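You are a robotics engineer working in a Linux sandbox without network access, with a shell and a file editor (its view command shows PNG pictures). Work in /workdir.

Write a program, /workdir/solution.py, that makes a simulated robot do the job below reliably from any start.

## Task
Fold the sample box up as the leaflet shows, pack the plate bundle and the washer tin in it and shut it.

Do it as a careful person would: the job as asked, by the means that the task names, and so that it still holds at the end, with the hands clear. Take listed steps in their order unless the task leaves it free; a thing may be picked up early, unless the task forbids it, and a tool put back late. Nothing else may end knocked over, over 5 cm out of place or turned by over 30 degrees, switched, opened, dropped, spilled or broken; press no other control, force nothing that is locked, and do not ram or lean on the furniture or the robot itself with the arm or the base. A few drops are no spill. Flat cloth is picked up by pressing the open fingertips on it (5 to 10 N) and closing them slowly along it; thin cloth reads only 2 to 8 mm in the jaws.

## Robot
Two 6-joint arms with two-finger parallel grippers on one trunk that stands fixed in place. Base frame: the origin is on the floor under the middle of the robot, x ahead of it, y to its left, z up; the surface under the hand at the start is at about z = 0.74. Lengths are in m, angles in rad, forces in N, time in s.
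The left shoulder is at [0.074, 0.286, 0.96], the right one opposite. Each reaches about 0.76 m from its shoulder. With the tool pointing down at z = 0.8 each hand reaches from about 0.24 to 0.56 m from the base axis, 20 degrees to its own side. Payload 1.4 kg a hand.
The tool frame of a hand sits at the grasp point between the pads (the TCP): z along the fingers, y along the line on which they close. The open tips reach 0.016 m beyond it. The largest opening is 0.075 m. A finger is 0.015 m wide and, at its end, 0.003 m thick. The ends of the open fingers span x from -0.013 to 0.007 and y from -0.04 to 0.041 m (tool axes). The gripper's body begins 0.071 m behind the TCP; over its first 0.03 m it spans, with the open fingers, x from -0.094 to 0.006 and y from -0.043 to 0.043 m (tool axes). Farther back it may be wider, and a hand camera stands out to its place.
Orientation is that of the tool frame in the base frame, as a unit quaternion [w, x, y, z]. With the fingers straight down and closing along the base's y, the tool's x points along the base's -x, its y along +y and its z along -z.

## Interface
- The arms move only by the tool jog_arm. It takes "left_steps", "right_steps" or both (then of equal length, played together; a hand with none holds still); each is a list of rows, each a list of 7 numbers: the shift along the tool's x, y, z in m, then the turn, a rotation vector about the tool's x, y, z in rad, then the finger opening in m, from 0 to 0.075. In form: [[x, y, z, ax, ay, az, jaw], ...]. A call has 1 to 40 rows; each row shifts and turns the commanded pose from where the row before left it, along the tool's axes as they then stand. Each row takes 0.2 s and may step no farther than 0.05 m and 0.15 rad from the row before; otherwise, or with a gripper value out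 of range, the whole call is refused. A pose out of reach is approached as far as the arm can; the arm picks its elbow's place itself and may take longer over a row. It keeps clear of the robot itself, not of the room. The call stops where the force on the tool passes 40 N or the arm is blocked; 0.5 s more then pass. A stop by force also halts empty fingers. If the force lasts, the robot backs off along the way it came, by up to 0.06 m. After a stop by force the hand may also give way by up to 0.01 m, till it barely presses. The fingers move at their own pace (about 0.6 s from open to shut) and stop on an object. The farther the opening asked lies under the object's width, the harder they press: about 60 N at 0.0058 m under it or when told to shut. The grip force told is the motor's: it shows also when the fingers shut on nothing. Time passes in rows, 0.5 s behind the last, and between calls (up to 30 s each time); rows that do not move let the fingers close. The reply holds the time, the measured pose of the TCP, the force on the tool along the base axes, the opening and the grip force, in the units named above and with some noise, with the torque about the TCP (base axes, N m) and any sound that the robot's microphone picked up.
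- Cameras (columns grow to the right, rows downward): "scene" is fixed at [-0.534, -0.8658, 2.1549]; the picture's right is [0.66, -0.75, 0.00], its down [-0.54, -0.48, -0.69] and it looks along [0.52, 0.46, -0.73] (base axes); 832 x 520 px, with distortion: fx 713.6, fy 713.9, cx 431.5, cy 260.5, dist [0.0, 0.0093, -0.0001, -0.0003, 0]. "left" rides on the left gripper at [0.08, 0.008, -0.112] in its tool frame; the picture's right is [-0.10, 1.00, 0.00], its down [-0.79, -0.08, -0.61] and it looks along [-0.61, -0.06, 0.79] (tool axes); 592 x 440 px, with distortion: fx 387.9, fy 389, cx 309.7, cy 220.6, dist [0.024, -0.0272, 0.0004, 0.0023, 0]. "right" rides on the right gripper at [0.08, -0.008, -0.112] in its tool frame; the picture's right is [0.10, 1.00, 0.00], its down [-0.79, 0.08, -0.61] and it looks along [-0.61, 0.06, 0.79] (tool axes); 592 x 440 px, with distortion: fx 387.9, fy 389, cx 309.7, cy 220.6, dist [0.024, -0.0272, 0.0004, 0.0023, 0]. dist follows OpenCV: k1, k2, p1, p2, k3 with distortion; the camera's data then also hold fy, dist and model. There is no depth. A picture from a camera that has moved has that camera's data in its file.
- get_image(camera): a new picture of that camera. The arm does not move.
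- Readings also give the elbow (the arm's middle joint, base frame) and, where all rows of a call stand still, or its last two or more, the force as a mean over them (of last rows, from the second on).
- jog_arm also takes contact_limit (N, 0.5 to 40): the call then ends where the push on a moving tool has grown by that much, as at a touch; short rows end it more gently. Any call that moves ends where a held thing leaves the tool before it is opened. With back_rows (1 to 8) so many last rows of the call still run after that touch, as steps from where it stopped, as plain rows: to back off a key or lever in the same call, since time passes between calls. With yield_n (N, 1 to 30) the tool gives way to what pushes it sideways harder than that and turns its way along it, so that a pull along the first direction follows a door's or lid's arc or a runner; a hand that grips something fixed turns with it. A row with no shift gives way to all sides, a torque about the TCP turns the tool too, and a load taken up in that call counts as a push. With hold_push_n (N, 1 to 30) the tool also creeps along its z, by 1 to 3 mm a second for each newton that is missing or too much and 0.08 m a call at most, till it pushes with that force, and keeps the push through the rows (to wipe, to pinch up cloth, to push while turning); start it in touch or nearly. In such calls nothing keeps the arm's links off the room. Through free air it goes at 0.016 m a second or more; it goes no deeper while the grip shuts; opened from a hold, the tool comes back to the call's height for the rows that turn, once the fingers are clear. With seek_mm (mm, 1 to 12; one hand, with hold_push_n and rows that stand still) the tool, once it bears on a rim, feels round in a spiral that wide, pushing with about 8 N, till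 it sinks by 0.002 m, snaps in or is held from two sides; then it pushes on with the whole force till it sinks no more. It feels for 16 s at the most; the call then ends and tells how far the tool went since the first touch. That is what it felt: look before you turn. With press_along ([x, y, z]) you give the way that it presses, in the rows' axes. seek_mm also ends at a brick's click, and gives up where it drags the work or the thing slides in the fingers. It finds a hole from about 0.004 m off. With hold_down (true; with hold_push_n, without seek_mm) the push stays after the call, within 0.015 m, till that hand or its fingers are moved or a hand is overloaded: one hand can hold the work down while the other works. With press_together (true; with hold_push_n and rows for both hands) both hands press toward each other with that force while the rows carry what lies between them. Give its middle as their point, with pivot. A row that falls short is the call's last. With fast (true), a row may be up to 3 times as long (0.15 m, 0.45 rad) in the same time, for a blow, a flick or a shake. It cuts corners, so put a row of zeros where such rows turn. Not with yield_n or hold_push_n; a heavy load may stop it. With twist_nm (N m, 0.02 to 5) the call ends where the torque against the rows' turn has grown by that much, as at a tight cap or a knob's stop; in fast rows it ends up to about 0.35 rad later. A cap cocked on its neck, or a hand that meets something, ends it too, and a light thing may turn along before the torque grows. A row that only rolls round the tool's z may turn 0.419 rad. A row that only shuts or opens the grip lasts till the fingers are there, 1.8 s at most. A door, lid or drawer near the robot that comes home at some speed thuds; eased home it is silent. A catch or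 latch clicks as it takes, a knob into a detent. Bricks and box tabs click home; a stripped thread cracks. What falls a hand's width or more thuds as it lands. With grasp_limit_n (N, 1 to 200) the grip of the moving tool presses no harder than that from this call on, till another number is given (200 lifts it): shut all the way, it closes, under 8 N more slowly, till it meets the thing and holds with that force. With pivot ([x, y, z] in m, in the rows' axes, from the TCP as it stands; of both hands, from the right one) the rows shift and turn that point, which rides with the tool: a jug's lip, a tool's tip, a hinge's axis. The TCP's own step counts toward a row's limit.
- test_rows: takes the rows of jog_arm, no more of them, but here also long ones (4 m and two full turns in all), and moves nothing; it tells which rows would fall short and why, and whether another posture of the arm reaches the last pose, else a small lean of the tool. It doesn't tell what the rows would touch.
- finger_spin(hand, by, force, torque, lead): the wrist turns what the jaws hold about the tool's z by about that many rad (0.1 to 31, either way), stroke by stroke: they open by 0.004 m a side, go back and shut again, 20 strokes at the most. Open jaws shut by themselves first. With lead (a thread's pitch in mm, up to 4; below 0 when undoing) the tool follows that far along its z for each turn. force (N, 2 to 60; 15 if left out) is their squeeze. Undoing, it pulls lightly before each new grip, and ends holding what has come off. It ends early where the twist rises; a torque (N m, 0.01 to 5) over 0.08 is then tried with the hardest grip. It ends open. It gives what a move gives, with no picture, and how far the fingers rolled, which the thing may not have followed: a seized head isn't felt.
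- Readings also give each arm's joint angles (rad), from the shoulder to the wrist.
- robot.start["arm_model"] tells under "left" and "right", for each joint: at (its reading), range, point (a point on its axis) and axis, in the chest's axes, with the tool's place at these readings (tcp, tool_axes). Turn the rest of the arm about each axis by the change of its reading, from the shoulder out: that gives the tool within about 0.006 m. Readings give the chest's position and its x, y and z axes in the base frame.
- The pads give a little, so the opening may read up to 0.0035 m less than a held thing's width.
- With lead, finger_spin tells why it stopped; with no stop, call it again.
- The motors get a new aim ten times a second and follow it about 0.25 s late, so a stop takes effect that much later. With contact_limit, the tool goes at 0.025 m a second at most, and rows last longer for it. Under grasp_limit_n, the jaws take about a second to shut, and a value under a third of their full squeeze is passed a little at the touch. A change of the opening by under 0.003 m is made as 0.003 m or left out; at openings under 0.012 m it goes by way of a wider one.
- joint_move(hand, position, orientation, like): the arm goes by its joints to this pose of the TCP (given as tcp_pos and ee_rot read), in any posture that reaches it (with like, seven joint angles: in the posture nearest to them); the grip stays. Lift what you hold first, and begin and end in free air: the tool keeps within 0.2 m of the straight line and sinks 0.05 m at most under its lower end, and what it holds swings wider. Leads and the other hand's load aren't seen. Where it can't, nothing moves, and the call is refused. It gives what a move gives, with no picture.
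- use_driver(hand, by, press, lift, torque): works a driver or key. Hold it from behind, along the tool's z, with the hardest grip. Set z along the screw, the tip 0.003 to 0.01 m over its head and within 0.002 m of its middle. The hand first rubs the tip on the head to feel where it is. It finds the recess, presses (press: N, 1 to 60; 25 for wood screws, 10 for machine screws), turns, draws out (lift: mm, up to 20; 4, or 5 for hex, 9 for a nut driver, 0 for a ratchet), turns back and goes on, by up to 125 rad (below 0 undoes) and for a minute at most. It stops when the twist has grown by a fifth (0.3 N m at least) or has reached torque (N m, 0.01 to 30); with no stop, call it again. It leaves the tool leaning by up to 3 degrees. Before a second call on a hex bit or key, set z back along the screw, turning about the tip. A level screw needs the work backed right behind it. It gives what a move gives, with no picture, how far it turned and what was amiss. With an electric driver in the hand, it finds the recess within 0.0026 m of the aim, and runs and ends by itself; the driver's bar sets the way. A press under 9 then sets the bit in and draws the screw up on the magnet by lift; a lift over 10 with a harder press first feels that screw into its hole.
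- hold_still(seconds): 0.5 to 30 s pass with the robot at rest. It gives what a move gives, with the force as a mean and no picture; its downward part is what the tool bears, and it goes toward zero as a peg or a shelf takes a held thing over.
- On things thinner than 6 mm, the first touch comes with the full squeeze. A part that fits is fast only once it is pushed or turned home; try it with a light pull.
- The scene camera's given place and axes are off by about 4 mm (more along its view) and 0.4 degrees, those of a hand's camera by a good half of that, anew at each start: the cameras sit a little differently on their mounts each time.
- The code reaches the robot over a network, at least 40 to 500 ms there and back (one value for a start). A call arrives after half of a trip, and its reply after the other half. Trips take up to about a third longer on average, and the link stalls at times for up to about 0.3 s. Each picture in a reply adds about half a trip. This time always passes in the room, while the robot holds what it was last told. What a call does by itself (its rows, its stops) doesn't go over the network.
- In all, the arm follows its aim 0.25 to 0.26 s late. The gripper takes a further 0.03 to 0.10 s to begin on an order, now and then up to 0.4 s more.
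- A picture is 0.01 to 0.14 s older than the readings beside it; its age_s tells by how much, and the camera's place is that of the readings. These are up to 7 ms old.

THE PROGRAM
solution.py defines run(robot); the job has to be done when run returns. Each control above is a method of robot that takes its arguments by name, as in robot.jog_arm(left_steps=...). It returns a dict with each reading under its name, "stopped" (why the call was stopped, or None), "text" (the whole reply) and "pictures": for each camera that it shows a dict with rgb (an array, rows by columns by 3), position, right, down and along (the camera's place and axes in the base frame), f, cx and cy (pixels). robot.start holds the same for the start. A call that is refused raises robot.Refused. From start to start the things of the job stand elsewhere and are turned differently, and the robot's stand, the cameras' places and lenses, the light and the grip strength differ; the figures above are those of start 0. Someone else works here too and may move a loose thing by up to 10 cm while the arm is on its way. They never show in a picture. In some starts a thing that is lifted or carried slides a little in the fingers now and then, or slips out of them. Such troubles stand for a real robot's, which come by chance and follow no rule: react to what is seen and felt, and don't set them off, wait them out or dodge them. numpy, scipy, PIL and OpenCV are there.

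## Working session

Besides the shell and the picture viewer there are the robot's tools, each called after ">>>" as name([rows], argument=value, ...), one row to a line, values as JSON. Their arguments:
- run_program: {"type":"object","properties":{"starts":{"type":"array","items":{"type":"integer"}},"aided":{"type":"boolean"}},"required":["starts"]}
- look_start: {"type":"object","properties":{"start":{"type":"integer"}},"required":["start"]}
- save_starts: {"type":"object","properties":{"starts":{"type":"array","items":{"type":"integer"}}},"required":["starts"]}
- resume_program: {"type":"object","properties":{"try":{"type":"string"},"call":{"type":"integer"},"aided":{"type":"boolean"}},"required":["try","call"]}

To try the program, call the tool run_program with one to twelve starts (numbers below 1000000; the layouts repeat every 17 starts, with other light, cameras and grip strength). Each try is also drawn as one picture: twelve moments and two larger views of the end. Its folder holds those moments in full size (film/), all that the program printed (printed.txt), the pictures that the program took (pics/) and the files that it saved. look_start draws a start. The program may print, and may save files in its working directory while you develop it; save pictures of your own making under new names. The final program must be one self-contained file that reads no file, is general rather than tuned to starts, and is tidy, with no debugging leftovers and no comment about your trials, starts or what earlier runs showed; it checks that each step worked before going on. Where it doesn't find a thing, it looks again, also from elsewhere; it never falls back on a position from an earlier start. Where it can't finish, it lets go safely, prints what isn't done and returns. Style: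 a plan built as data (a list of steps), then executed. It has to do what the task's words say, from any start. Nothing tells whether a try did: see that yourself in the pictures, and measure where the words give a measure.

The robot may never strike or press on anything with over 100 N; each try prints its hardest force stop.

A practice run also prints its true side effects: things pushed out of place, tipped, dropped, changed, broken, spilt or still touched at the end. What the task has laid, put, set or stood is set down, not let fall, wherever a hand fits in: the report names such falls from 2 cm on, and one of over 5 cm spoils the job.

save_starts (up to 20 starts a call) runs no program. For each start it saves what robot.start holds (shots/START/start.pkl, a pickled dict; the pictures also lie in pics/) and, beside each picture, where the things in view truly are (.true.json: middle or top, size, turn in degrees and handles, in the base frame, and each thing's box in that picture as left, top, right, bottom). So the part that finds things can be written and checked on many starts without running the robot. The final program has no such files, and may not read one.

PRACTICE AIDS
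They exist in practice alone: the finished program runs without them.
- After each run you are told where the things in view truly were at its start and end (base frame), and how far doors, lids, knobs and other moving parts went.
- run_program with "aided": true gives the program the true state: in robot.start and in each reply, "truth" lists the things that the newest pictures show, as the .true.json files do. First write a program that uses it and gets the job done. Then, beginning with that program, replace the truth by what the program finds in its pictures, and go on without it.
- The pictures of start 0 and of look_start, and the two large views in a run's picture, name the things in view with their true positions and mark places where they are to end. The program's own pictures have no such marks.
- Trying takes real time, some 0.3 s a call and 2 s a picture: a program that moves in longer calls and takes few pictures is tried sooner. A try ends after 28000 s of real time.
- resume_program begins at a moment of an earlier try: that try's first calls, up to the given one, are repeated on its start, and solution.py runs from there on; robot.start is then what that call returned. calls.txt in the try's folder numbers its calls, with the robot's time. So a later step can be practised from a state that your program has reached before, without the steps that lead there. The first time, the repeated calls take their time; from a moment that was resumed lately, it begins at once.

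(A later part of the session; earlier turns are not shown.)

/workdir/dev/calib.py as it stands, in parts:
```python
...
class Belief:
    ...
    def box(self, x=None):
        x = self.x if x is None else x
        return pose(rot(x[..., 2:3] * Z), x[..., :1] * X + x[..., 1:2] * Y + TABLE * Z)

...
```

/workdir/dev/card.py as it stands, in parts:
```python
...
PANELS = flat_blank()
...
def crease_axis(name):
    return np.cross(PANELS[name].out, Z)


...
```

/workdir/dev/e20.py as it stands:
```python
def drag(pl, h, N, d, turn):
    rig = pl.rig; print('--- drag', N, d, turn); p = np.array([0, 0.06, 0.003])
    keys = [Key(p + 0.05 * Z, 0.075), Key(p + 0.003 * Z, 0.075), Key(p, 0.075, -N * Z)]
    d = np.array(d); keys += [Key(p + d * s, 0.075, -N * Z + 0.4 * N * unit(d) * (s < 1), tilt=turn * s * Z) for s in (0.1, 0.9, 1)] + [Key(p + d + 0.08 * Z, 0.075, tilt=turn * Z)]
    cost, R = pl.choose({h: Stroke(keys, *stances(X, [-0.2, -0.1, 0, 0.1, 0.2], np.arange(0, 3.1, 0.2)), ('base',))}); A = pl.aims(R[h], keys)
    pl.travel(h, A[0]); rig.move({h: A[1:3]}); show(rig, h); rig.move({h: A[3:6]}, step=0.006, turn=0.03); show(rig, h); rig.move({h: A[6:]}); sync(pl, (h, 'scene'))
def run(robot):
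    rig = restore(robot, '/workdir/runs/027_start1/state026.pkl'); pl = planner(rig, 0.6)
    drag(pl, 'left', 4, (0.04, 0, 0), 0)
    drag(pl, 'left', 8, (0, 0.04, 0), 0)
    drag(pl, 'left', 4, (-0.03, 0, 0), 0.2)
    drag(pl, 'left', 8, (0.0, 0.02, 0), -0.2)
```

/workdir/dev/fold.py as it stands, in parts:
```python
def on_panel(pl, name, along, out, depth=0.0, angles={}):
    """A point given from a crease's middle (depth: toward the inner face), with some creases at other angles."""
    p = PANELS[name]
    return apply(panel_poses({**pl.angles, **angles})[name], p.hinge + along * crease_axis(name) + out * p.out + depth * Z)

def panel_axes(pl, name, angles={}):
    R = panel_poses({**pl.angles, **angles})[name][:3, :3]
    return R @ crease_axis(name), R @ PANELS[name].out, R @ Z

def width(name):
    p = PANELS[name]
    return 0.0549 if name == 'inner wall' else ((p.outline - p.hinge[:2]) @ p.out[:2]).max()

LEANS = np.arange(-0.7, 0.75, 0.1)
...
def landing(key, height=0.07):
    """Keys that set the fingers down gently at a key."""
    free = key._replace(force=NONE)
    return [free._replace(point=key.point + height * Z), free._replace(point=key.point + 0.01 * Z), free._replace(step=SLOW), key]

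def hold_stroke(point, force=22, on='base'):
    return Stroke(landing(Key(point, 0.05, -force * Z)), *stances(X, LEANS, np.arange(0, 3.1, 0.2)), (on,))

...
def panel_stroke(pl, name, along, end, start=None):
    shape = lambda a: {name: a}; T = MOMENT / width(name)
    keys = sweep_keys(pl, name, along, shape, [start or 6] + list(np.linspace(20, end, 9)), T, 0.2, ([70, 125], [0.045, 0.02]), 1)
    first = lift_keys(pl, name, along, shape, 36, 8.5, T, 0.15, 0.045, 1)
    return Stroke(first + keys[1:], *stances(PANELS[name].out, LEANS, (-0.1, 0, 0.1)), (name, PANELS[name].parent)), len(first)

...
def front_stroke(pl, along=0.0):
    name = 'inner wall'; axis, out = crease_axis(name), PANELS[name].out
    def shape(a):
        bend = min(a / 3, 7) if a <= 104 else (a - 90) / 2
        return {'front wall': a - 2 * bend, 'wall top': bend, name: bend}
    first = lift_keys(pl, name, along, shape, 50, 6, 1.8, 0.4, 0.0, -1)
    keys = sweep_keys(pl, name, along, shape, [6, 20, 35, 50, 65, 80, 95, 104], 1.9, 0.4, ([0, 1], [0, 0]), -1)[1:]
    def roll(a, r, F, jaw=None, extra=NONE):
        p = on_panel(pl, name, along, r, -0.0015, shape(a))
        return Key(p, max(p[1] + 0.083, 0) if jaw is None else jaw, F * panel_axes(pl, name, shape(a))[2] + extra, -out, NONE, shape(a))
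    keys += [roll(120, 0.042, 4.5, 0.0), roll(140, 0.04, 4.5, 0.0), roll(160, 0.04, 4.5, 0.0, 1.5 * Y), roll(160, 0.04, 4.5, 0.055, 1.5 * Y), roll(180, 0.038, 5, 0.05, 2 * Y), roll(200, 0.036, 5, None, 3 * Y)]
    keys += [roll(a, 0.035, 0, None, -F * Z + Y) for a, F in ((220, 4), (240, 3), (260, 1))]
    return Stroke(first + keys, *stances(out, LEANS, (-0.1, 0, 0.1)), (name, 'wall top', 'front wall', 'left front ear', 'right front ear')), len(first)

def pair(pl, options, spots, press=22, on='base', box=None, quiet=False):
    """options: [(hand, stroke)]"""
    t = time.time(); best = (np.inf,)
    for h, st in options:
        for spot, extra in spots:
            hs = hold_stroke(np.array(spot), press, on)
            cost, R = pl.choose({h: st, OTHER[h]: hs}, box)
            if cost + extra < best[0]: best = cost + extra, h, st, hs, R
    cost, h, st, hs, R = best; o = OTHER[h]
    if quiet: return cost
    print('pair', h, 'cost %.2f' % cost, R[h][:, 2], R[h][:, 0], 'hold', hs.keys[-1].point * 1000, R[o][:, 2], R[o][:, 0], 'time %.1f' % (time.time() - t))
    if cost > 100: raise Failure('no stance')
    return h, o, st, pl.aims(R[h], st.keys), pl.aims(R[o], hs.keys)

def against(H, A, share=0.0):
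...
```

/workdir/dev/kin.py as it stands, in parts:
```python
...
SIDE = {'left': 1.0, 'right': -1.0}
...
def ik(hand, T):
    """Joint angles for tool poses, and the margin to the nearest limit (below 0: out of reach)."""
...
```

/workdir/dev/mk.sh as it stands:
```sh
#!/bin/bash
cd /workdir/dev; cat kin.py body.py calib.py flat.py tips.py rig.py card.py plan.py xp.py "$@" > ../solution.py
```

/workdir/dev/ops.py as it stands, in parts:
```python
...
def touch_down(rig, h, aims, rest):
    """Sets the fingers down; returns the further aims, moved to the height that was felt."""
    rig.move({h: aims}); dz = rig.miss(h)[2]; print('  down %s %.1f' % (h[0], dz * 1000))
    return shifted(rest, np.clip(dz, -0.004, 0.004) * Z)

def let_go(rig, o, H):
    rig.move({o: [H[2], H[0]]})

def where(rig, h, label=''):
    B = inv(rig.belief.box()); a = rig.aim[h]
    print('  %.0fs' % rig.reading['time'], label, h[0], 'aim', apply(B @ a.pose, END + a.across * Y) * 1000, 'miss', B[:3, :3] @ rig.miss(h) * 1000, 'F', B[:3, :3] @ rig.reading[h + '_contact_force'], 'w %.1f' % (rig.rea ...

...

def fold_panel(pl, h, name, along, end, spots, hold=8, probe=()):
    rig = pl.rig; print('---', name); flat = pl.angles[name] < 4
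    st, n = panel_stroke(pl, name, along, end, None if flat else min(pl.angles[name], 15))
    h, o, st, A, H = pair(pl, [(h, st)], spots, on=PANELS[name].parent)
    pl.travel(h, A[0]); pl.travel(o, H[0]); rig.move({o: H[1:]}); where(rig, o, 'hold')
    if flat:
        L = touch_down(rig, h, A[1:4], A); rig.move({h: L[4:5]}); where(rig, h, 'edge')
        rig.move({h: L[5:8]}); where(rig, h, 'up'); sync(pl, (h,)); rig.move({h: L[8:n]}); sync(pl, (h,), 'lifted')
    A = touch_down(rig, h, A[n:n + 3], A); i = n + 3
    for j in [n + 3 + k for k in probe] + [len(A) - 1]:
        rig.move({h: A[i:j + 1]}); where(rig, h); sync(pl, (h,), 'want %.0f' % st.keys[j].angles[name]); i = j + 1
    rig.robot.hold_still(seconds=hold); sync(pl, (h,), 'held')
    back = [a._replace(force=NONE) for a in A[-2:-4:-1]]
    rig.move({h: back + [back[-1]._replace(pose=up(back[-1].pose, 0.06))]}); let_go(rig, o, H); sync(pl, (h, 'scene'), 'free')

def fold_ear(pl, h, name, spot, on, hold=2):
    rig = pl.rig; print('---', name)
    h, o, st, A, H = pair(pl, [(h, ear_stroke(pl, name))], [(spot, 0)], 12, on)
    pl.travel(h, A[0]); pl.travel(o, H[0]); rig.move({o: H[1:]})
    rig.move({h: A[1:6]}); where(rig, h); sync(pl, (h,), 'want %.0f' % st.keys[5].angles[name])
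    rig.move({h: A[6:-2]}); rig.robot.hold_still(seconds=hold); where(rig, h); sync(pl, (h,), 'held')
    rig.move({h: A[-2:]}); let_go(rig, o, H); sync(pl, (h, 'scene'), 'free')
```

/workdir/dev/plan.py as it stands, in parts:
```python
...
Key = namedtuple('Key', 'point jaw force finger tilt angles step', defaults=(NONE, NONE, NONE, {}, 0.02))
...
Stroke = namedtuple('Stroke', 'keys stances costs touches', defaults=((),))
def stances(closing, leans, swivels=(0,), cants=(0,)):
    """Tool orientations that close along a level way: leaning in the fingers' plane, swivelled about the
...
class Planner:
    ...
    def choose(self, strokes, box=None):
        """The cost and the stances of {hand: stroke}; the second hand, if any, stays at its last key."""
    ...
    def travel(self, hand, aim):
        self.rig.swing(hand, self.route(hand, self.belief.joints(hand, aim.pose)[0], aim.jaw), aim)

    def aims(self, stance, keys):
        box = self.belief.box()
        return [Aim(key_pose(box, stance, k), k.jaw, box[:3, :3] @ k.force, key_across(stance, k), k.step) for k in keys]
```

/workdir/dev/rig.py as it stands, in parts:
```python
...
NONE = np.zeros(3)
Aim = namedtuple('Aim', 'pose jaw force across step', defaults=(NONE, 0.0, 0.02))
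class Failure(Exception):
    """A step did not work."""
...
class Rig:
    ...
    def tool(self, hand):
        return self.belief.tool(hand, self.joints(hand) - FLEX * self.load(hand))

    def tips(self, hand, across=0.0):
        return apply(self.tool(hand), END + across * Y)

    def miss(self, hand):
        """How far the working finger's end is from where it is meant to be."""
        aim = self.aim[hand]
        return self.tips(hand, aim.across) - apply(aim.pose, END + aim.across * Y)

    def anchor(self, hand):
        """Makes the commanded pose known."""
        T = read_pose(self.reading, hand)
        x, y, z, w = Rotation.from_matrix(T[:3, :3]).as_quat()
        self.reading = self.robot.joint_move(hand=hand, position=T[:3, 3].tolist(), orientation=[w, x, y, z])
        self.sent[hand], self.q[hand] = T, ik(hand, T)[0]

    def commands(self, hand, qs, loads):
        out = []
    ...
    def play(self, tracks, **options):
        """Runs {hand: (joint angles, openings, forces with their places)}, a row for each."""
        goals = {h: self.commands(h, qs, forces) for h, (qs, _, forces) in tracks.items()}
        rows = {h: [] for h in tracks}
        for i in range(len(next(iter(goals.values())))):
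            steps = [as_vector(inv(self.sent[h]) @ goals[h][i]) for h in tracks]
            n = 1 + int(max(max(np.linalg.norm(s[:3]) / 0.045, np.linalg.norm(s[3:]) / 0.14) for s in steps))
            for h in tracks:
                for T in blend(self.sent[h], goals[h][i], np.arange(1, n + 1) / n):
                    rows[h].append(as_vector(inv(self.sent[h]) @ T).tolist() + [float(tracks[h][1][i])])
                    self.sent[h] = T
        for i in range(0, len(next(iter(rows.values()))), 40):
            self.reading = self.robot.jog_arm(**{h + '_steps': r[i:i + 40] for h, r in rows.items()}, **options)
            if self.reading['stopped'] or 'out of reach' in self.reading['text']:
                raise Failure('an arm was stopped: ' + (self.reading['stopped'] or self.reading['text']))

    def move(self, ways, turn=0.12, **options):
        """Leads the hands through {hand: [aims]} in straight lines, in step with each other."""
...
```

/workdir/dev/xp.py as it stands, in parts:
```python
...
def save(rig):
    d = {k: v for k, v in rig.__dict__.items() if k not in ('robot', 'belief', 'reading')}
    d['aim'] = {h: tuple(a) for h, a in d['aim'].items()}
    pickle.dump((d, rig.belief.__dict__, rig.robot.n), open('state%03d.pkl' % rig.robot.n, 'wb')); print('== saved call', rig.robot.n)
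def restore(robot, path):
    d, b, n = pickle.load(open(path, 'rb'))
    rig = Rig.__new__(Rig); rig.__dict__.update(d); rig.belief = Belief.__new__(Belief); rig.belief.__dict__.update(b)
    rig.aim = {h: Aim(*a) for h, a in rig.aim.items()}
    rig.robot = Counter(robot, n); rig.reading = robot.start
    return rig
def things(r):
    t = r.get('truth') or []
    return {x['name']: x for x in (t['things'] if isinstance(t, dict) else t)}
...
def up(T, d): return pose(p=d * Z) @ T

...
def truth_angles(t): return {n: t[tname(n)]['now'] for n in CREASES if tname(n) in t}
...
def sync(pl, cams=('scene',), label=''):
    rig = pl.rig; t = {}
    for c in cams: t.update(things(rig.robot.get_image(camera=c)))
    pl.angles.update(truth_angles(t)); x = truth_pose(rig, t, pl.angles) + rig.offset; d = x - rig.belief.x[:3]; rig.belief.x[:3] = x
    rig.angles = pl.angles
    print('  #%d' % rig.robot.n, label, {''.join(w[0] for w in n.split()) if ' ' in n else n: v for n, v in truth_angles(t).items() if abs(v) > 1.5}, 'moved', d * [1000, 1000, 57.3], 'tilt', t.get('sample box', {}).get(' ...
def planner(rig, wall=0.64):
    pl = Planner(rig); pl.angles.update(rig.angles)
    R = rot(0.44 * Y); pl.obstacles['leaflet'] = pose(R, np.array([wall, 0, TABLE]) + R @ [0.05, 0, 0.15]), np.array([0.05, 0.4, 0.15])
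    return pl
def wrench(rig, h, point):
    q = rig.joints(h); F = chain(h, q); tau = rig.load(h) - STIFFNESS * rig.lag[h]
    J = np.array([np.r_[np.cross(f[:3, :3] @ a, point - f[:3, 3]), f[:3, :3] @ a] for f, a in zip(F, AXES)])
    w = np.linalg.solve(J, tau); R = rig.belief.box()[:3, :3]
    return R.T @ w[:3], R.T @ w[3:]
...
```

```bash
cd /workdir/dev; cat calib.py flat.py tips.py xp.py; cat e23.py e22.py off1.py
```

```text
# ---------------------------------------------------------------- what is known about arms, cameras and the box's place

def read_pose(reading, hand):
    w, x, y, z = reading[hand + '_ee_rot']
    return pose(Rotation.from_quat([x, y, z, w]).as_matrix(), reading[hand + '_tcp_pos'])


def camera_pose(picture):
    return pose(frame(picture['along'], np.asarray(picture['right'])), picture['position'])


def small(v):
    return pose(rot(v[..., 3:]), v[..., :3])


def as_vector(T):
    return np.concatenate([T[..., :3, 3], rotvec(T[..., :3, :3])], -1)


class Belief:
    """A Kalman filter over the box's place, the scene camera's error and each arm's errors:
    stand, joint zeros, flex under load, camera mount, and a rest that holds only near the last look."""

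    ARM = np.r_[[0.002] * 3, [0.005] * 3, [0.035] * 6, FLEX * [0, 1, 1, 0.4, 0.4, 0], [0.002] * 3, [0.004] * 3,
                [0.0011] * 3, [0.0035] * 3]
    AT = {'left': 9, 'right': 39}

    def __init__(self, start):
        self.x = np.zeros(69)
        self.P = np.diag(np.r_[0.1, 0.1, 0.3, 0.004, 0.004, 0.007, [0.007] * 3, self.ARM, self.ARM] ** 2)
        self.looked = {h: ik(h, read_pose(start, h))[0] for h in SIDE}
        self.mount = {h: inv(read_pose(start, h)) @ camera_pose(start['pictures'][h]) for h in SIDE}
        self.scene = camera_pose(start['pictures']['scene'])

    def nearness(self, hand, q):
        return np.exp(-np.linalg.norm((q - self.looked[hand]) * [1, 1, 1, 0.7, 0.7, 0.3], axis=-1) / 0.8)

    def box(self, x=None):
        x = self.x if x is None else x
        return pose(rot(x[..., 2:3] * Z), x[..., :1] * X + x[..., 1:2] * Y + TABLE * Z)

    def tool(self, hand, q, x=None):
        """Where the tool truly is when the joints read q."""
        p = (self.x if x is None else x)[..., self.AT[hand]:]
        T = fk(hand, q + p[..., 6:12] - (FLEX + p[..., 12:18]) * weight_torques(chain(hand, q)))
        return twist(p[..., :6], shoulder(hand)) @ T @ small(p[..., 24:30] * self.nearness(hand, q)[..., None])

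    def joints(self, hand, T):
        """The readings at which the tool truly has the pose T, and their margin to the limits."""
        aim = T
        for _ in range(3):
            q = ik(hand, aim)[0]
            aim = aim @ inv(self.tool(hand, q)) @ T
        return ik(hand, aim)

    def camera(self, name, q=None, x=None):
        x = self.x if x is None else x
        if name == 'scene':
            return self.scene @ small(x[..., 3:9])
        return self.tool(name, q, x) @ self.mount[name] @ small(x[..., self.AT[name] + 18:self.AT[name] + 24])

    def posture(self, picture, hand):
        return ik(hand, camera_pose(picture) @ inv(self.mount[hand]))[0]

    def move_on(self, hand, q):
        """Lets the local rest fade for a look from a new posture."""
        k, near = slice(self.AT[hand] + 24, self.AT[hand] + 30), min(self.nearness(hand, q), 0.97)
        self.x[k] *= near
        self.P[k] *= near
        self.P[:, k] *= near
        self.P[k, k] += np.diag((1 - near ** 2) * self.ARM[24:] ** 2)
        self.looked[hand] = q

    def loosen(self, shift, turn):
        """The box may have moved."""
        self.P[:3, :3] += np.diag([shift, shift, turn]) ** 2

    def place(self, x, y, yaw, shift=0.01, turn=0.04):
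        self.x[:3], self.P[:3], self.P[:, :3] = (x, y, yaw), 0, 0
        self.loosen(shift, turn)

    def view(self, name, q, x=None):
        """The box's pose in a camera's frame."""
        return inv(self.camera(name, q, x)) @ self.box(x)

    def slope(self, function, x):
        values = function(np.vstack([x, x + 1e-6 * np.eye(len(x))]))
        return values[0], (values[1:] - values[0]).T / 1e-6

    def view_spread(self, name, q):
        seen = inv(self.view(name, q))
        J = self.slope(lambda x: as_vector(seen @ self.view(name, q, x)), self.x)[1]
        return J @ self.P @ J.T

    def learn(self, function, information):
        """Takes in that function(state) is zero, with this inverse covariance."""
        x = self.x
        for _ in range(3):
            miss, J = self.slope(function, x)
            gain = self.P @ J.T @ information @ np.linalg.inv(np.eye(len(miss)) + J @ self.P @ J.T @ information)
            x = self.x - gain @ (miss + J @ (self.x - x))
        self.x, P = x, self.P - gain @ J @ self.P
        self.P = (P + P.T) / 2

    def learn_view(self, name, q, seen, information):
        self.learn(lambda x: as_vector(inv(seen) @ self.view(name, q, x)), information)


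CARD = 0.003
WING = [(82.2, 143.5), (90, 145), (98, 150.5), (108, 159), (116, 170), (129.5, 194), (129.5, 265), (82.2, 282.5)]
HALF = [(0, -198.2), (31, -198.2), (33.5, -201.5), (62.5, -201.5), (65, -198.2), (81.3, -198.2), (84.6, -140), (87, -138.3),
        (131, -138.3), (140.3, -119.5), (140.3, -78.2), (141.8, -78.2), (141.8, 78.2), (140.3, 78.2), (140.3, 119.5), (131, 138.3),
        (83.3, 138.3), (83.3, 143.5)] + WING[1:-1] + [(83.3, 282.2), (83.3, 290.5), (77.3, 290.5), (66, 336), (0, 336)]
OUTLINE = np.array(HALF[1:-1] + [(-x, y) for x, y in HALF[-2:0:-1]]) / 1000


def project(picture, P):
    """The pixels of points given in the camera's frame."""
    z = np.maximum(P[..., 2], 1e-3)
    x, y = np.clip(P[..., 0] / z, -1.3, 1.3), np.clip(P[..., 1] / z, -1.3, 1.3)
    k1, k2, p1, p2, k3 = picture.get('dist', np.zeros(5))
    r = x * x + y * y
    g = 1 + r * (k1 + r * (k2 + r * k3))
    return np.stack([picture['f'] * (x * g + 2 * p1 * x * y + p2 * (r + 2 * x * x)) + picture['cx'],
                     picture.get('fy', picture['f']) * (y * g + p1 * (r + 2 * y * y) + 2 * p2 * x * y) + picture['cy']], -1)


def edge_points(poly, step):
    P, N = [], []
    for a, b in zip(poly, np.roll(poly, -1, 0)):
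        L = np.linalg.norm(b - a)
        if L < 0.007: continue
        d = (b - a) / L
        for t in np.linspace(0.002, L - 0.002, max(int(L / step), 2)):
            P.append([*(a + d * t), CARD]); N.append([d[1], -d[0], 0])
    return np.array(P), np.array(N)


def find_edges(img, uv, nv, reach, free):
    s = np.arange(-reach - 2, reach + 2.01, 0.5)
    pts = uv[:, None] + nv[:, None] * s[None, :, None]
    prof = map_coordinates(img, [pts[..., 1], pts[..., 0]], order=1, mode='nearest')
    ok = map_coordinates(free, [pts[..., 1], pts[..., 0]], order=0, mode='constant', cval=0) > 0
    g = (prof[:, :-4] - prof[:, 4:]) * (ok[:, :-4] & ok[:, 4:]); s = s[2:-2]
    k = np.clip(g.argmax(1), 1, len(s) - 2); i = np.arange(len(k))
    a, b, c = g[i, k - 1], g[i, k], g[i, k + 1]
    off = s[k] + 0.25 * np.clip((a - c) / np.minimum(a - 2 * b + c, -1e-6), -2, 2)
    return off, b * ok[i, k + 2] * ok[:, len(ok[0]) // 2] * (np.abs(s[k]) < reach - 0.4)


def free_mask(cam, T, jaw):
    h, w = cam['rgb'].shape[:2]
    free = np.ones((h, w), np.uint8)
    for s in (-1, 1):
        y = s * jaw / 2
        P = [[x, y + s * t, z] for x, t, z in ((0.008, -0.001, 0.017), (0.008, 0.004, 0.017), (-0.01, -0.001, 0.017), (-0.01, 0.004, 0.017), (0.008, 0.019, -0.071),
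                                               (0.008, -0.001, -0.071), (-0.09, -0.001, -0.062), (-0.09, 0.017, -0.062), (0.008, 0.016, -0.045))]
        cv2.fillConvexPoly(free, cv2.convexHull(project(cam, apply(T, P)).astype(np.int32)), 0)
    P = [[x, y, z] for x in (0.008, -0.09) for y in (-0.056, 0.056) for z in (-0.069, -0.09)]
    cv2.fillConvexPoly(free, cv2.convexHull(project(cam, apply(T, P)).astype(np.int32)), 0)
    free = cv2.erode(free, np.ones((13, 13), np.uint8))
    free[:2] = free[-2:] = 0; free[:, :2] = free[:, -2:] = 0
    return free


def fit_flat(cam, V, spread, free, reaches=(40, 30, 20, 12, 8, 5, 3, 3)):
    P, N = edge_points(OUTLINE, 0.004)
    img = cv2.GaussianBlur(cam['rgb'][:, :, 2].astype(np.float32), (0, 0), 0.8)
    tot = np.zeros(6); prior = np.linalg.inv(spread * 2)
    for reach in reaches:
        T = V @ small(tot)
        W = apply(T, P); uv = project(cam, W)
        tv = project(cam, apply(T, P + 0.001 * np.cross(N, Z))) - uv
        nv = unit(np.column_stack([tv[:, 1], -tv[:, 0]]))
        nv *= np.sign(((project(cam, apply(T, P + 0.001 * N)) - uv) * nv).sum(1))[:, None]
        off, g = find_edges(img, uv, nv, reach, free)
        use = (g > 15) & (W[:, 2] > 0.03)
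        if use.sum() < 15: return None
        J = ((project(cam, apply(T @ small(np.eye(6) * 1e-5), P[use])) - uv[use]) * nv[use]).sum(-1).T / 1e-5
        r = off[use]; d = np.zeros(6)
        for s in (reach, reach / 2, reach / 3, max(reach / 5, 0.7)):
            w = 1 / (1 + ((r - J @ d) / s) ** 2) ** 2 / max(1, reach / 4) ** 2
            H = J.T @ (w[:, None] * J)
            d = np.linalg.solve(H + prior, J.T @ (w * r) - prior @ tot)
        tot += d
    res = r - J @ d
    return dict(T=V @ small(tot), H=H, n=int((np.abs(res) < 1.5).sum()), of=len(res), rms=float(np.sqrt(np.median(res ** 2))))


FINGER_END = np.array([0.0057, 0.0021, TIP])


def finger_end(picture, near):
    """The pixel at which a finger ends, close to this one; None against a dark or broken background."""
    u, v = np.round(near).astype(int) - [20, 22]
    patch = cv2.resize(picture['rgb'][v:v + 44, u:u + 40, 0].astype(np.float32), None, fx=4, fy=4, interpolation=cv2.INTER_CUBIC)
    dark, light = np.percentile(patch[-24:], 10), np.percentile(patch[:120], 35)
    count, labels, stats, _ = cv2.connectedComponentsWithStats((patch < (dark + light) / 2).astype(np.uint8))
    if light < dark + 45 or count < 2:
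        return None
    blob = 1 + stats[1:, cv2.CC_STAT_AREA].argmax()
    top = stats[blob, cv2.CC_STAT_TOP]
    columns = np.nonzero(labels[top:top + 10] == blob)[1]
    if not 8 < top < 150 or not 12 < np.ptp(columns) < 48:
        return None
    return (np.array([columns.mean(), top]) - 1.5) / 4 + [u, v]


def learn_finger_ends(belief, hand, picture, jaw):
    """Fixes the camera's mount by where it sees the open fingers."""
    k = belief.AT[hand] + 18
    for side in (1, -1):
        end = (FINGER_END + Y * jaw / 2) * [1, side, 1]
        predicted = lambda x: project(picture, apply(inv(belief.mount[hand] @ small(x[..., k:k + 6])), end))
        near, J = belief.slope(predicted, belief.x)
        found = finger_end(picture, near)
        if found is not None and (found - near) @ np.linalg.solve(J @ belief.P @ J.T + np.eye(2), found - near) < 20:
            belief.learn(lambda x: predicted(x) - found, np.eye(2))


import pickle, os, time
np.set_printoptions(precision=1, suppress=True, linewidth=200)
class Counter:
    def __init__(s, r, n=0): s.r, s.n, s.start, s.Refused = r, n, r.start, r.Refused
    def __getattr__(s, k):
        f = getattr(s.r, k)
        def g(**kw):
            s.n += 1; return f(**kw)
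        return g
def save(rig):
    d = {k: v for k, v in rig.__dict__.items() if k not in ('robot', 'belief', 'reading')}
    d['aim'] = {h: tuple(a) for h, a in d['aim'].items()}
    pickle.dump((d, rig.belief.__dict__, rig.robot.n), open('state%03d.pkl' % rig.robot.n, 'wb')); print('== saved call', rig.robot.n)
def restore(robot, path):
    d, b, n = pickle.load(open(path, 'rb'))
    rig = Rig.__new__(Rig); rig.__dict__.update(d); rig.belief = Belief.__new__(Belief); rig.belief.__dict__.update(b)
    rig.aim = {h: Aim(*a) for h, a in rig.aim.items()}
    rig.robot = Counter(robot, n); rig.reading = robot.start
    return rig
def things(r):
    t = r.get('truth') or []
    return {x['name']: x for x in (t['things'] if isinstance(t, dict) else t)}
def short(n): return ''.join(w[0] for w in n.split()[2:]) if n.count(' ') > 2 else n[11:]
def tell(rig, cam='scene', label=''):
    r = rig.robot.get_image(camera=cam); t = things(r); x = t.get('sample box')
    print('  #%d' % rig.robot.n, label, {short(n): v['now'] for n, v in t.items() if abs(v.get('now', 0)) > 0.5 and n.startswith('sample')}, x and (x['centre'], x['yaw'], x['tilt']))
    return r
def show(rig, *hands):
    B = rig.belief.box()
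    for h in hands:
        print('  %.0fs' % rig.reading['time'], h[0], 'tips', apply(inv(B), rig.tips(h)) * 1000, 'aim', apply(inv(B) @ rig.aim[h].pose, END) * 1000, 'F', B[:3, :3].T @ rig.reading[h + '_contact_force'], 'w %.1f' % (rig.reading[h + '_grip_width'] * 1000), 'lag %.0fmm %.0fdeg' % tuple(np.linalg.norm(as_vector(inv(rig.sent[h]) @ read_pose(rig.reading, h)).reshape(2, 3), axis=1) * [1000, 57.3]))
def look_flat(rig, h):
    cam = rig.robot.get_image(camera=h)['pictures'][h]; b = rig.belief
    if rig.reading[h + '_grip_width'] > 0.07 and np.abs(rig.aim[h].force).max() == 0: learn_finger_ends(b, h, cam, rig.reading[h + '_grip_width'])
    q = b.posture(cam, h); b.move_on(h, q); V = b.view(h, q)
    f = fit_flat(cam, V, b.view_spread(h, q), free_mask(cam, inv(b.mount[h]), rig.reading[h + '_grip_width']))
    if f is None: print('  look failed'); return
    tipc = apply(inv(b.mount[h]), TIP * Z)
    print('  look', h[0], f['n'], f['of'], '%.2f' % f['rms'], (apply(inv(f['T']), tipc) - apply(inv(V), tipc)) * 1000)
    b.learn_view(h, q, f['T'], f['H'])
def at(rig, x, y, z): return apply(rig.belief.box(), np.array([x, y, z]) / 1000)
def along(rig, x, y, z): return rig.belief.box()[:3, :3] @ np.array([x, y, z], float)
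PARK = {h: Aim(tips_at(frame(-Z, -X - 0.6 * SIDE[h] * Y), np.array([0.28, 0.50 * SIDE[h], 0.98])), 0.075) for h in SIDE}
def begin(robot, views=5):
    rig = Rig(Counter(robot)); x = things(robot.start)['sample box']
    rig.belief.place(*x['centre'][:2], np.radians(x['yaw']), 0.002, 0.01)
    for h in SIDE: rig.anchor(h)
    rig.move({h: [PARK[h]._replace(step=0.04)] for h in SIDE}); show(rig, *SIDE)
    rng = np.random.default_rng(1); B = rig.belief.box()
    for h in SIDE:
        n = 0
        while n < views:
            R = frame(np.array([rng.uniform(-.5, .5), rng.uniform(-.8, .8), -1]), rot(Z * rng.uniform(-2.2, 2.2)) @ -X)
            aim = at(rig, rng.uniform(-40, 40), rng.uniform(-100, 250), 0)
            T = pose(R); view = R @ unit([-0.45, 0, 0.9]); hgt = rng.uniform(0.22, 0.32)
            if view[2] > -0.7: continue
            T[:3, 3] = aim + view * hgt / view[2] - R @ [0.08, 0, -0.112]
            q, m = ik(h, T); Bl = arm_balls(h, np.linspace(rig.q[h], q, 12), 0.075)
            if m < 0.15 or trunk_gap(Bl).min() < 0.02 or (Bl[..., 2] - Bl[..., 3]).min() < 0.79 or (Bl[..., 0] + Bl[..., 3] - (Bl[..., 2] - 0.74) * 0.5).max() > B[0, 3] + 0.15: continue
            n += 1; rig.swing(h, [rig.belief.joints(h, T)[0]], Aim(T, 0.075)); look_flat(rig, h)
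        rig.swing(h, [rig.belief.joints(h, PARK[h].pose)[0]], PARK[h])
    rig.offset = rig.belief.x[:3] - truth_pose(rig, things(tell(rig))); rig.angles = {}; save(rig); return rig
def best(rig, h, Ts, jaw, others=None, cost=0):
    q, m = rig.belief.joints(h, Ts); Bl = arm_balls(h, q, jaw)
    s = np.minimum(m / 0.3, trunk_gap(Bl) / 0.03)
    if others is not None: s = np.minimum(s, ball_gap(Bl, others) / 0.04)
    s = np.minimum(s, 1) - cost; k = s.argmax(); print('  best', h, k, 'margin %.2f' % m[k], 'score %.2f' % s[k], q[k]); return Ts[k]
def leans(rig, amax=0.8):
    out = []; c = []
    for a in np.arange(0, amax, 0.1):
        for d in np.arange(0, 6.28, 0.4):
            for r in np.arange(0, 6.28, 0.3):
                out.append(rot(a * np.array([np.cos(d), np.sin(d), 0])) @ frame(-Z, np.array([np.cos(r), np.sin(r), 0]))); c.append(a)
    return np.array(out), np.array(c)
def up(T, d): return pose(p=d * Z) @ T

def tname(n): return 'sample box' if n == 'base' else 'sample box ' + n.replace('wing', 'lid wing').replace('flap', 'lid flap')
def truth_angles(t): return {n: t[tname(n)]['now'] for n in CREASES if tname(n) in t}
def truth_pose(rig, t, angles={}):
    P = panel_poses({**angles, **truth_angles(t)}); A = []; W = []
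    for n, p in PANELS.items():
        if tname(n) in t:
            A.append(apply(P[p.parent], p.hinge)[:2] if p.parent else [0, 0]); W.append(t[tname(n)].get('pivot', t[tname(n)]['centre'])[:2])
    A = np.array(A) @ [1, 1j]; W = np.array(W) @ [1, 1j]
    r = ((W - W.mean()) * (A - A.mean()).conj()).sum(); r /= abs(r); c = W.mean() - r * A.mean()
    return np.array([c.real, c.imag, rig.belief.x[2] + (np.angle(r) - rig.belief.x[2] + np.pi) % (2 * np.pi) - np.pi])
def sync(pl, cams=('scene',), label=''):
    rig = pl.rig; t = {}
    for c in cams: t.update(things(rig.robot.get_image(camera=c)))
    pl.angles.update(truth_angles(t)); x = truth_pose(rig, t, pl.angles) + rig.offset; d = x - rig.belief.x[:3]; rig.belief.x[:3] = x
    rig.angles = pl.angles
    print('  #%d' % rig.robot.n, label, {''.join(w[0] for w in n.split()) if ' ' in n else n: v for n, v in truth_angles(t).items() if abs(v) > 1.5}, 'moved', d * [1000, 1000, 57.3], 'tilt', t.get('sample box', {}).get('tilt'))
def planner(rig, wall=0.64):
    pl = Planner(rig); pl.angles.update(rig.angles)
    R = rot(0.44 * Y); pl.obstacles['leaflet'] = pose(R, np.array([wall, 0, TABLE]) + R @ [0.05, 0, 0.15]), np.array([0.05, 0.4, 0.15])
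    return pl
def wrench(rig, h, point):
    q = rig.joints(h); F = chain(h, q); tau = rig.load(h) - STIFFNESS * rig.lag[h]
    J = np.array([np.r_[np.cross(f[:3, :3] @ a, point - f[:3, 3]), f[:3, :3] @ a] for f, a in zip(F, AXES)])
    w = np.linalg.solve(J, tau); R = rig.belief.box()[:3, :3]
    return R.T @ w[:3], R.T @ w[3:]
def tipshow(rig, h, out, label=''):
    B = inv(rig.belief.box()); T = B @ rig.tool(h); w = rig.reading[h + '_grip_width']; s = np.sign(T[:3, 1] @ out); A = B @ rig.aim[h].pose
    print('  %.0fs' % rig.reading['time'], label, 'tip', apply(T, END + s * w / 2 * Y) * 1000, 'aim', apply(A, END + s * rig.aim[h].jaw / 2 * Y) * 1000, 'F', B[:3, :3] @ rig.reading[h + '_contact_force'], 'cant %.2f' % (-T[:3, 2] @ out), 'lag %.0fmm %.0fdeg' % tuple(np.linalg.norm(as_vector(inv(rig.sent[h]) @ read_pose(rig.reading, h)).reshape(2, 3), axis=1) * [1000, 57.3]))
def run(robot):
    rig = restore(robot, '/workdir/runs/029_start11/state031.pkl'); pl = planner(rig, 0.66)
    fold_panel(pl, 'left', 'left side', -0.03, 142, [((0.01, 0.04, 0.003), 0)], probe=(0, 2, 5)); save(rig)
    fold_panel(pl, 'left', 'right side', 0.03, 142, [((-0.01, 0.04, 0.003), 0)], probe=(0, 2, 5)); save(rig)
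    assert min(pl.angles['left side'], pl.angles['right side']) > 60
    for n in ('left front ear', 'right front ear'): fold_ear(pl, 'left', n, (0, 0.11, 0.003), 'back wall')
    for n in ('left back ear', 'right back ear'): fold_ear(pl, 'right', n, (0, -0.11, 0.003), 'front wall')
    save(rig)
def trial(pl, h, name, along, spot, lean, cant, push, held):
    rig = pl.rig; out = PANELS[name].out
    keys = lift_keys(pl, name, along, lambda a: {name: a}, 13, push, 3.3, cant, 0.045, 1)
    keys[2] = keys[2]._replace(force=-3 * Z); keys[3] = keys[3]._replace(force=-2 * Z - push * out)
    st = Stroke(keys, *stances(out, [lean], (-0.1, 0, 0.1)), (name, PANELS[name].parent))
    if not held:
        try: h, o, st, A, H = pair(pl, [(h, st)], [(spot, 0)], on=PANELS[name].parent)
        except Failure: return
        pl.travel(h, A[0]); pl.travel(o, H[0]); rig.move({o: H[1:]})
    else:
        cost, R = pl.choose({h: st}); H = held
        if cost > 100: print('--- skip', lean); return held
        A = pl.aims(R[h], keys); pl.travel(h, A[0])
    print('---', name, lean, cant, push)
    A = touch_down(rig, h, A[1:3], A)
    rig.move({h: A[3:4]}, step=0.005); where(rig, h, 'edge')
    rig.move({h: A[4:-2]}, step=0.005); where(rig, h, 'up'); sync(pl, (h,)); pl.angles[name] = 0
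    rig.move({h: A[-2:] + A[:1]}); return H
def run(robot):
    rig = restore(robot, '/workdir/runs/029_start11/state031.pkl'); pl = planner(rig, 0.66)
    for h, name, al, spot, leans in (('left', 'left side', -0.03, (0.01, 0.04, 0.003), (0.4, 0.55, -0.4, -0.55)), ('right', 'flap', 0.0, (0, 0.18, 0.003), (0, 0.25, 0.4, 0.55, -0.25, -0.5))):
        H = None
        for lean in leans: H = trial(pl, h, name, al, spot, lean, 0.15, 8.5, H)
        let_go(rig, OTHER[h], H); pl.travel(h, PARK[h])
import sys
src=''.join(open('/workdir/dev/%s.py'%f).read() for f in 'kin body calib flat tips rig card plan xp fold'.split()); exec(src)
class R: start=pickle.load(open('/workdir/shots/0/start.pkl','rb')); Refused=Exception
rig=Rig(R); rig.angles={}; pl=planner(rig,0.7)
def costs(x,y,yaw):
    rig.belief.place(x,y,np.radians(yaw)); out=[]
    pl.angles=dict.fromkeys(CREASES,0.0)
    out.append(pair(pl,[('left',panel_stroke(pl,'left side',-0.03,140)[0])],[((0.01,0.04,0.003),0)],quiet=True))
    pl.angles['left side']=80
    out.append(pair(pl,[('left',panel_stroke(pl,'right side',0.03,140)[0])],[((-0.01,0.04,0.003),0)],quiet=True))
    pl.angles['right side']=80
    for n in ('left front ear','right front ear'): out.append(pair(pl,[('left',ear_stroke(pl,n))],[((0,0.11,0.003),0)],12,'back wall',quiet=True))
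    for n in ('left back ear','right back ear'): out.append(pair(pl,[('right',ear_stroke(pl,n))],[((0,-0.11,0.003),0)],12,'front wall',quiet=True))
    for n in CREASES:
        if 'ear' in n: pl.angles[n]=88
    out.append(pair(pl,[('left',front_stroke(pl)[0])],[((0,0.03,0.003),0)],quiet=True))
    pl.angles.update({'front wall':90,'wall top':90,'inner wall':90,'left side':90,'right side':90})
    out.append(pair(pl,[('right',panel_stroke(pl,'left wing',0.03,175)[0])],[((0.0,0.17,0.003),0)],on='lid',quiet=True))
    out.append(pair(pl,[('right',panel_stroke(pl,'right wing',-0.03,175)[0])],[((0.0,0.17,0.003),0)],on='lid',quiet=True))
    out.append(pair(pl,[('right',panel_stroke(pl,'flap',0,175)[0])],[((0.0,0.18,0.003),0)],on='lid',quiet=True))
    return np.array(out)
for a in sys.argv[1:]:
    t=time.time(); print(a,costs(*map(float,a.split(','))),'%.0fs'%(time.time()-t),flush=True)
```

View /workdir/start0/pics/000_scene.png

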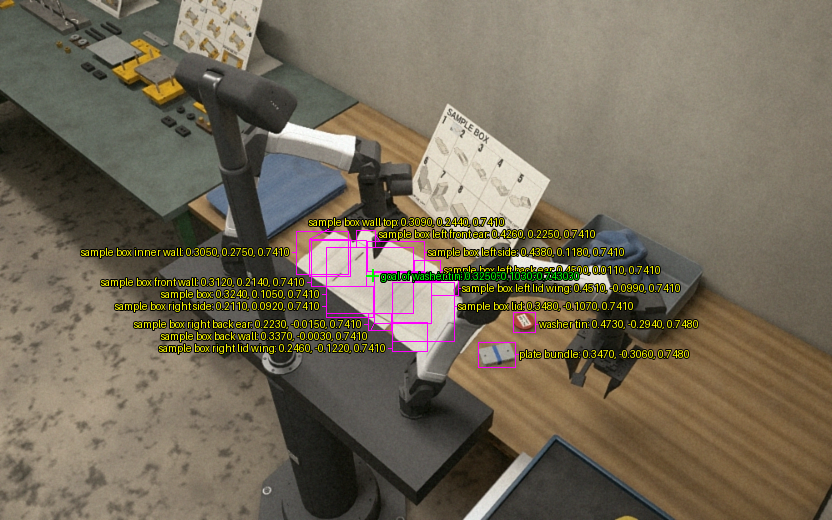

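```bash
cd /workdir/dev; mv e17.py e18.py e19.py e20.py e21.py e22.py e23.py old/
python3 - <<'E'
s=open('rig.py').read()
s=s.replace("""        self.sent[hand], self.q[hand] = T, ik(hand, T)[0]
""","""        self.sent[hand], self.q[hand] = T, ik(hand, T)[0]
        self.aim[hand] = Aim(self.belief.tool(hand, self.q[hand]), self.aim[hand].jaw)
""")
s=s.replace("""                raise Failure('an arm was stopped: ' + (self.reading['stopped'] or self.reading['text']))
""","""                why = self.reading['stopped'] or 'out of reach'
                for h in SIDE:
                    self.anchor(h)
                raise Failure('an arm was stopped: ' + why)
""")
open('rig.py','w').write(s)
s=open('fold.py').read()
s=s.replace("def hold_stroke","""def edge_stances(out, swivels=(-0.1, 0, 0.1)):
    found, costs = stances(out, LEANS, swivels)
    return found, costs + 30 * np.maximum(0, found[:, 2, 0] - 0.35)

def hold_stroke""")
s=s.replace("*stances(PANELS[name].out, LEANS, (-0.1, 0, 0.1))","*edge_stances(PANELS[name].out)").replace("*stances(out, LEANS, (-0.1, 0, 0.1))","*edge_stances(out)")
open('fold.py','w').write(s)
s=open('ops.py').read()
a=s.index('def fold_panel'); b=s.index('def fold_ear')
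s=s[:a]+'''def crack(pl, h, name, st, n, R):
    """Lifts a flat panel by its edge until it stays up a little."""
    rig = pl.rig
    for attempt in range(4):
        A = pl.aims(R, st.keys); rig.move({h: A[:1]})
        L = touch_down(rig, h, A[1:4], A); rig.move({h: L[4:5]}); where(rig, h, 'edge')
        rig.move({h: L[5:8]}); where(rig, h, 'up'); sync(pl, (h,)); rig.move({h: L[8:n]}); sync(pl, (h,), 'lifted')
        if on_panel(pl, name, 0, width(name), -0.0015)[2] > 0.004: return
    raise Failure('no lift')

def fold_panel(pl, h, name, along, end, spots, hold=8, probe=()):
    rig = pl.rig; print('---', name); flat = pl.angles[name] < 4
    st, n = panel_stroke(pl, name, along, end, None if flat else min(pl.angles[name], 15))
    h, o, st, A, H, R = pair(pl, [(h, st)], spots, on=PANELS[name].parent)
    pl.travel(h, A[0]); pl.travel(o, H[0]); rig.move({o: H[1:]}); where(rig, o, 'hold')
    if flat: crack(pl, h, name, st, n, R); A = pl.aims(R, st.keys)
    A = touch_down(rig, h, A[n:n + 3], A); i = n + 3
    for j in [n + 3 + k for k in probe] + [len(A) - 1]:
        rig.move({h: A[i:j + 1]}); where(rig, h); sync(pl, (h,), 'want %.0f' % st.keys[j].angles[name]); i = j + 1
    rig.robot.hold_still(seconds=hold); sync(pl, (h,), 'held')
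    back = [a._replace(force=NONE) for a in A[-2:-4:-1]]
    rig.move({h: back + [back[-1]._replace(pose=up(back[-1].pose, 0.06))]}); let_go(rig, o, H); sync(pl, (h, 'scene'), 'free')

'''+s[b:].replace("h, o, st, A, H = pair","h, o, st, A, H, R = pair")
open('ops.py','w').write(s)
s=open('fold.py').read()
s=s.replace("pl.aims(R[o], hs.keys)\n","pl.aims(R[o], hs.keys), R[h]\n")
open('fold.py','w').write(s)
E
cat > e24.py <<'E'
def run(robot):
    rig = restore(robot, '/workdir/runs/031_start11/state079.pkl'); pl = planner(rig, 0.66)
    fold_panel(pl, 'left', 'left side', -0.03, 142, [((0.01, 0.04, 0.003), 0), ((0.02, 0.06, 0.003), 0)], probe=(2,)); save(rig)
    assert min(pl.angles['left side'], pl.angles['right side']) > 60
    for n in ('left front ear', 'right front ear'): fold_ear(pl, 'left', n, (0, 0.11, 0.003), 'back wall'); save(rig)
    for n in ('left back ear', 'right back ear'): fold_ear(pl, 'right', n, (0, -0.11, 0.003), 'front wall'); save(rig)
E
ls ../runs/031_start11; ./mk.sh fold.py ops.py e24.py
```

```text
calls.txt
film
film.png
pics
printed.txt
solution.py
state055.pkl
state079.pkl
```

>>> resume_program(try="031_start11", call=79, aided=true)

```text
start 11: the program crashed; ended at 253 s after 31 calls; force stops 0; side effects: sample box is still touched; sample box back is still touched; picture: runs/032_start11/film.png
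truly, at the start (base frame, m): sample box middle [0.434, 0.087, 0.741], turned -180.0 degrees; plate bundle middle [0.375, -0.301, 0.748], turned -54.0 degrees; sample box inside top [0.434, 0.085, 0.743], turned -180.0 degrees; washer tin middle [0.567, -0.323, 0.748], turned -119.0 degrees; folded work shirt middle [0.49, 0.546, 0.769], turned -89.0 degrees; sample box inner wall middle [0.434, 0.257, 0.741], turned to -0.0 degrees (shut 90.0, open 0.0); sample box right front ear middle [0.32, 0.194, 0.741], turned to -0.0 degrees (shut 90.0, open 0.0); folded work shirt middle [0.507, 0.551, 0.749], turned -91.0 degrees; sample box wall top middle [0.434, 0.227, 0.741], turned to -0.0 degrees (shut 90.0, open 0.0); sample box front wall middle [0.434, 0.196, 0.741], turned to -0.0 degrees (shut 90.0, open 0.0); top tool cabinet drawer middle [-0.1, -0.717, 0.872], slid to 0.0 (shut 0.0, open 0.375); sample box lid flap middle [0.435, -0.226, 0.741], turned to 0.0 degrees (shut 90.0, open 0.0); sample box right side middle [0.32, 0.087, 0.741], turned to -0.0 degrees (shut 90.0, open 0.0); sample box left front ear middle [0.548, 0.195, 0.741], turned to -0.0 degrees (shut 90.0, open 0.0); second tool cabinet drawer middle [-0.1, -0.717, 0.779], slid to 0.0 (shut 0.0, open 0.375); sample box right lid wing middle [0.331, -0.13, 0.741], turned to 0.0 degrees (shut 90.0, open 0.0)
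truly, at the end (base frame, m): sample box middle [0.4, 0.089, 0.741], turned -179.0 degrees; plate bundle middle [0.375, -0.301, 0.748], turned -54.0 degrees; sample box inside top [0.4, 0.087, 0.743], turned -179.0 degrees; washer tin middle [0.567, -0.323, 0.748], turned -119.0 degrees; sample box left side middle [0.514, 0.091, 0.742], turned to 0.1 degrees (shut 90.0, open 0.0); sample box back wall middle [0.402, -0.02, 0.741], turned to 0.1 degrees (shut 90.0, open 0.0); sample box left front ear middle [0.512, 0.199, 0.742], turned to 0.0 degrees (shut 90.0, open 0.0); sample box right back ear middle [0.31, -0.02, 0.768], turned to -1.1 degrees (shut 90.0, open 0.0); sample box right side middle [0.309, 0.087, 0.769], turned to 80.1 degrees (shut 90.0, open 0.0); sample box left back ear middle [0.516, -0.016, 0.742], turned to 0.1 degrees (shut 90.0, open 0.0); sample box lid middle [0.404, -0.124, 0.742], turned to -0.1 degrees (shut 90.0, open 0.0); sample box front wall middle [0.398, 0.198, 0.742], turned to 0.0 degrees (shut 90.0, open 0.0); sample box wall top middle [0.397, 0.229, 0.742], turned to -0.0 degrees (shut 90.0, open 0.0); sample box right lid wing middle [0.301, -0.13, 0.742], turned to 0.1 degrees (shut 90.0, open 0.0); sample box right front ear middle [0.306, 0.195, 0.769], turned to -1.1 degrees (shut 90.0, open 0.0); sample box inner wall middle [0.397, 0.259, 0.742], turned to -0.0 degrees (shut 90.0, open 0.0)
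truly, parts that move: sample box inner wall turns from 90 (shut) to 0 (open) degrees: -0 at the start, -0 to -0 on the way, -0 at the end; sample box right front ear turns from 90 (shut) to 0 (open) degrees: -0 at the start, -2.7 to -0 on the way, -1.1 at the end; sample box wall top turns from 90 (shut) to 0 (open) degrees: -0 at the start, -0 to -0 on the way, -0 at the end; sample box front wall turns from 90 (shut) to 0 (open) degrees: -0 at the start, -0 to 0.1 on the way, 0 at the end; top tool cabinet drawer slides from 0 (shut) to 375 (open) mm: 0 at the start, 0 to 0 on the way, 0 at the end; sample box lid flap turns from 90 (shut) to 0 (open) degrees: 0 at the start, 0 to 0.2 on the way, 0.2 at the end; sample box right side turns from 90 (shut) to 0 (open) degrees: -0 at the start, -0 to 135.8 on the way, 80.1 at the end; sample box left front ear turns from 90 (shut) to 0 (open) degrees: -0 at the start, -0 to -0 on the way, 0 at the end
--- left side
pair left cost 0.57 [-0.1  0.6 -0.8] [ 0.1 -0.8 -0.6] hold [20. 60.  3.] [ 0.1 -0.1 -1. ] [ 0.7 -0.7  0.2] time 2.4
  207s hold r aim [20.  60.   4.6] miss [ 0.7 -0.5  0.6] F [ 1.8  2.  25. ] w 50.0 lag 95mm 14deg
  down l 0.4
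  212s edge l aim [-141.8  -30.     1.7] miss [0.2 1.3 0.5] F [-4.3  0.1  2.2] w 45.7 lag 62mm 15deg
  215s up l aim [-132.1  -30.    34.5] miss [ 65.4  -4.6 -22.3] F [-0.8  1.  -1.2] w 45.2 lag 9mm 2deg
  #87  {'rs': 80.2} moved [-2.   0.2  0.9] tilt 0
  #89 lifted {'rs': 80.2} moved [ 0.  0. -0.] tilt 0
  down l 0.1
  224s edge l aim [-141.8  -30.     1.3] miss [-0.1  1.8  2.2] F [-8.8  0.2  0.9] w 45.9 lag 63mm 15deg
  226s up l aim [-132.1  -30.    34.1] miss [ 67.2  -6.  -23.5] F [0.1 0.4 0.3] w 45.2 lag 9mm 2deg
  #94  {'rs': 80.2} moved [-1.7  0.6  0.7] tilt 0
  #96 lifted {'rs': 80.2} moved [0. 0. 0.] tilt 0
  down l 0.4
  235s edge l aim [-141.8  -30.     1.6] miss [-0.3  1.6  1.6] F [-9.7  0.7  1.8] w 45.9 lag 63mm 15deg
  238s up l aim [-132.1  -30.    34.4] miss [ 70.7  -6.1 -22.2] F [-0.7  1.  -0.4] w 45.2 lag 6mm 1deg
  #101  {'rs': 80.2} moved [-1.4  0.4  0.7] tilt 0
  #103 lifted {'rs': 80.2} moved [0. 0. 0.] tilt 0
  down l 0.7
  247s edge l aim [-141.8  -30.     2. ] miss [0.5 1.6 0.7] F [-5.9 -0.3  2.4] w 45.9 lag 63mm 15deg
  250s up l aim [-132.1  -30.    34.8] miss [ 68.7  -7.1 -22.4] F [-0.5  0.7 -0.4] w 45.2 lag 7mm 1deg
  #108  {'rs': 80.1} moved [-1.5  0.1  0.5] tilt 0
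  #110 lifted {'rs': 80.1} moved [ 0.1 -0.  -0. ] tilt 0
Traceback (most recent call last):
  File "solution.py", line 990, in run
    fold_panel(pl, 'left', 'left side', -0.03, 142, [((0.01, 0.04, 0.003), 0), ((0.02, 0.06, 0.003), 0)], probe=(2,)); save(rig)
    ~~~~~~~~~~^^^^^^^^^^^^^^^^^^^^^^^^^^^^^^^^^^^^^^^^^^^^^^^^^^^^^^^^^^^^^^^^^^^^^^^^^^^^^^^^^^^^^^^^^^^^^^^^^^^^^^^
  File "solution.py", line 973, in fold_panel
    if flat: crack(pl, h, name, st, n, R); A = pl.aims(R, st.keys)
             ~~~~~^^^^^^^^^^^^^^^^^^^^^^^
  File "solution.py", line 966, in crack
    raise Failure('no lift')
<run_path>.Failure: no lift
```

```bash
cd /workdir/dev; cat > e25.py <<'E'
def trial(pl, h, name, along, spot, lean, cant, push, held, swivel=0.0):
    rig = pl.rig; out = PANELS[name].out; axis = crease_axis(name); L = width(name)
    def key(a, r, force, step=0.004):
        return Key(on_panel(pl, name, along, r, -0.0015, {name: a}), 0.045, force, out, -cant * axis, {name: a}, step)
    keys = landing(key(0, L + 0.009, -3 * Z, 0.02)) + [key(0, L, -2 * Z - push * out)]
    AS = (2, 4, 7, 10, 13)
    for a in AS:
        _, o, n = panel_axes(pl, name, {name: a}); keys.append(key(a, L, -push * o + 3.3 * a / 13 * n))
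    keys += [key(13, L + 0.002, NONE), key(6, L + 0.012, NONE, 0.012), keys[1], keys[0]]
    S, c = stances(out, [lean], (swivel,))
    st = Stroke(keys, S, c, (name, PANELS[name].parent))
    if not held:
        h, o, st, A, H, R = pair(pl, [(h, st)], [(spot, 0)], on=PANELS[name].parent)
        pl.travel(h, A[0]); pl.travel(o, H[0]); rig.move({o: H[1:]})
    else:
        cost, R = pl.choose({h: st}); H = held; R = R[h]
        if cost > 100: print('--- skip', lean); return held
        A = pl.aims(R, keys); pl.travel(h, A[0])
    print('---', lean, cant, push, R[:, 2], R[:, 0])
    A = touch_down(rig, h, A[1:4], A); line = []
    for i in range(4, 10):
        rig.move({h: A[i:i + 1]}); B = rig.belief.box()[:3, :3].T
        t = truth_angles(things(rig.robot.get_image(camera=h))); m = B @ rig.miss(h) * 1000
        print('   ', ([0] + list(AS))[i - 4], t.get(name), m, wrench(rig, h, rig.tips(h, rig.aim[h].across))[0])
        if abs(m[0]) > 12: break
    rig.move({h: A[10:]}); sync(pl, (h,)); pl.angles[name] = 0; return H
def run(robot):
    rig = restore(robot, '/workdir/runs/031_start11/state079.pkl'); pl = planner(rig, 0.66)
    H = None
    for lean, cant, push in ((-0.65, 0.15, 8.5), (-0.45, 0.15, 8.5), (-0.45, 0.0, 8.5), (-0.45, 0.3, 8.5), (0.4, 0.15, 8.5), (-0.3, 0.15, 8.5)):
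        H = trial(pl, 'left', 'left side', -0.03, (0.02, 0.06, 0.003), lean, cant, push, H)
E
./mk.sh fold.py ops.py e25.py
```

```text
(no output)
```

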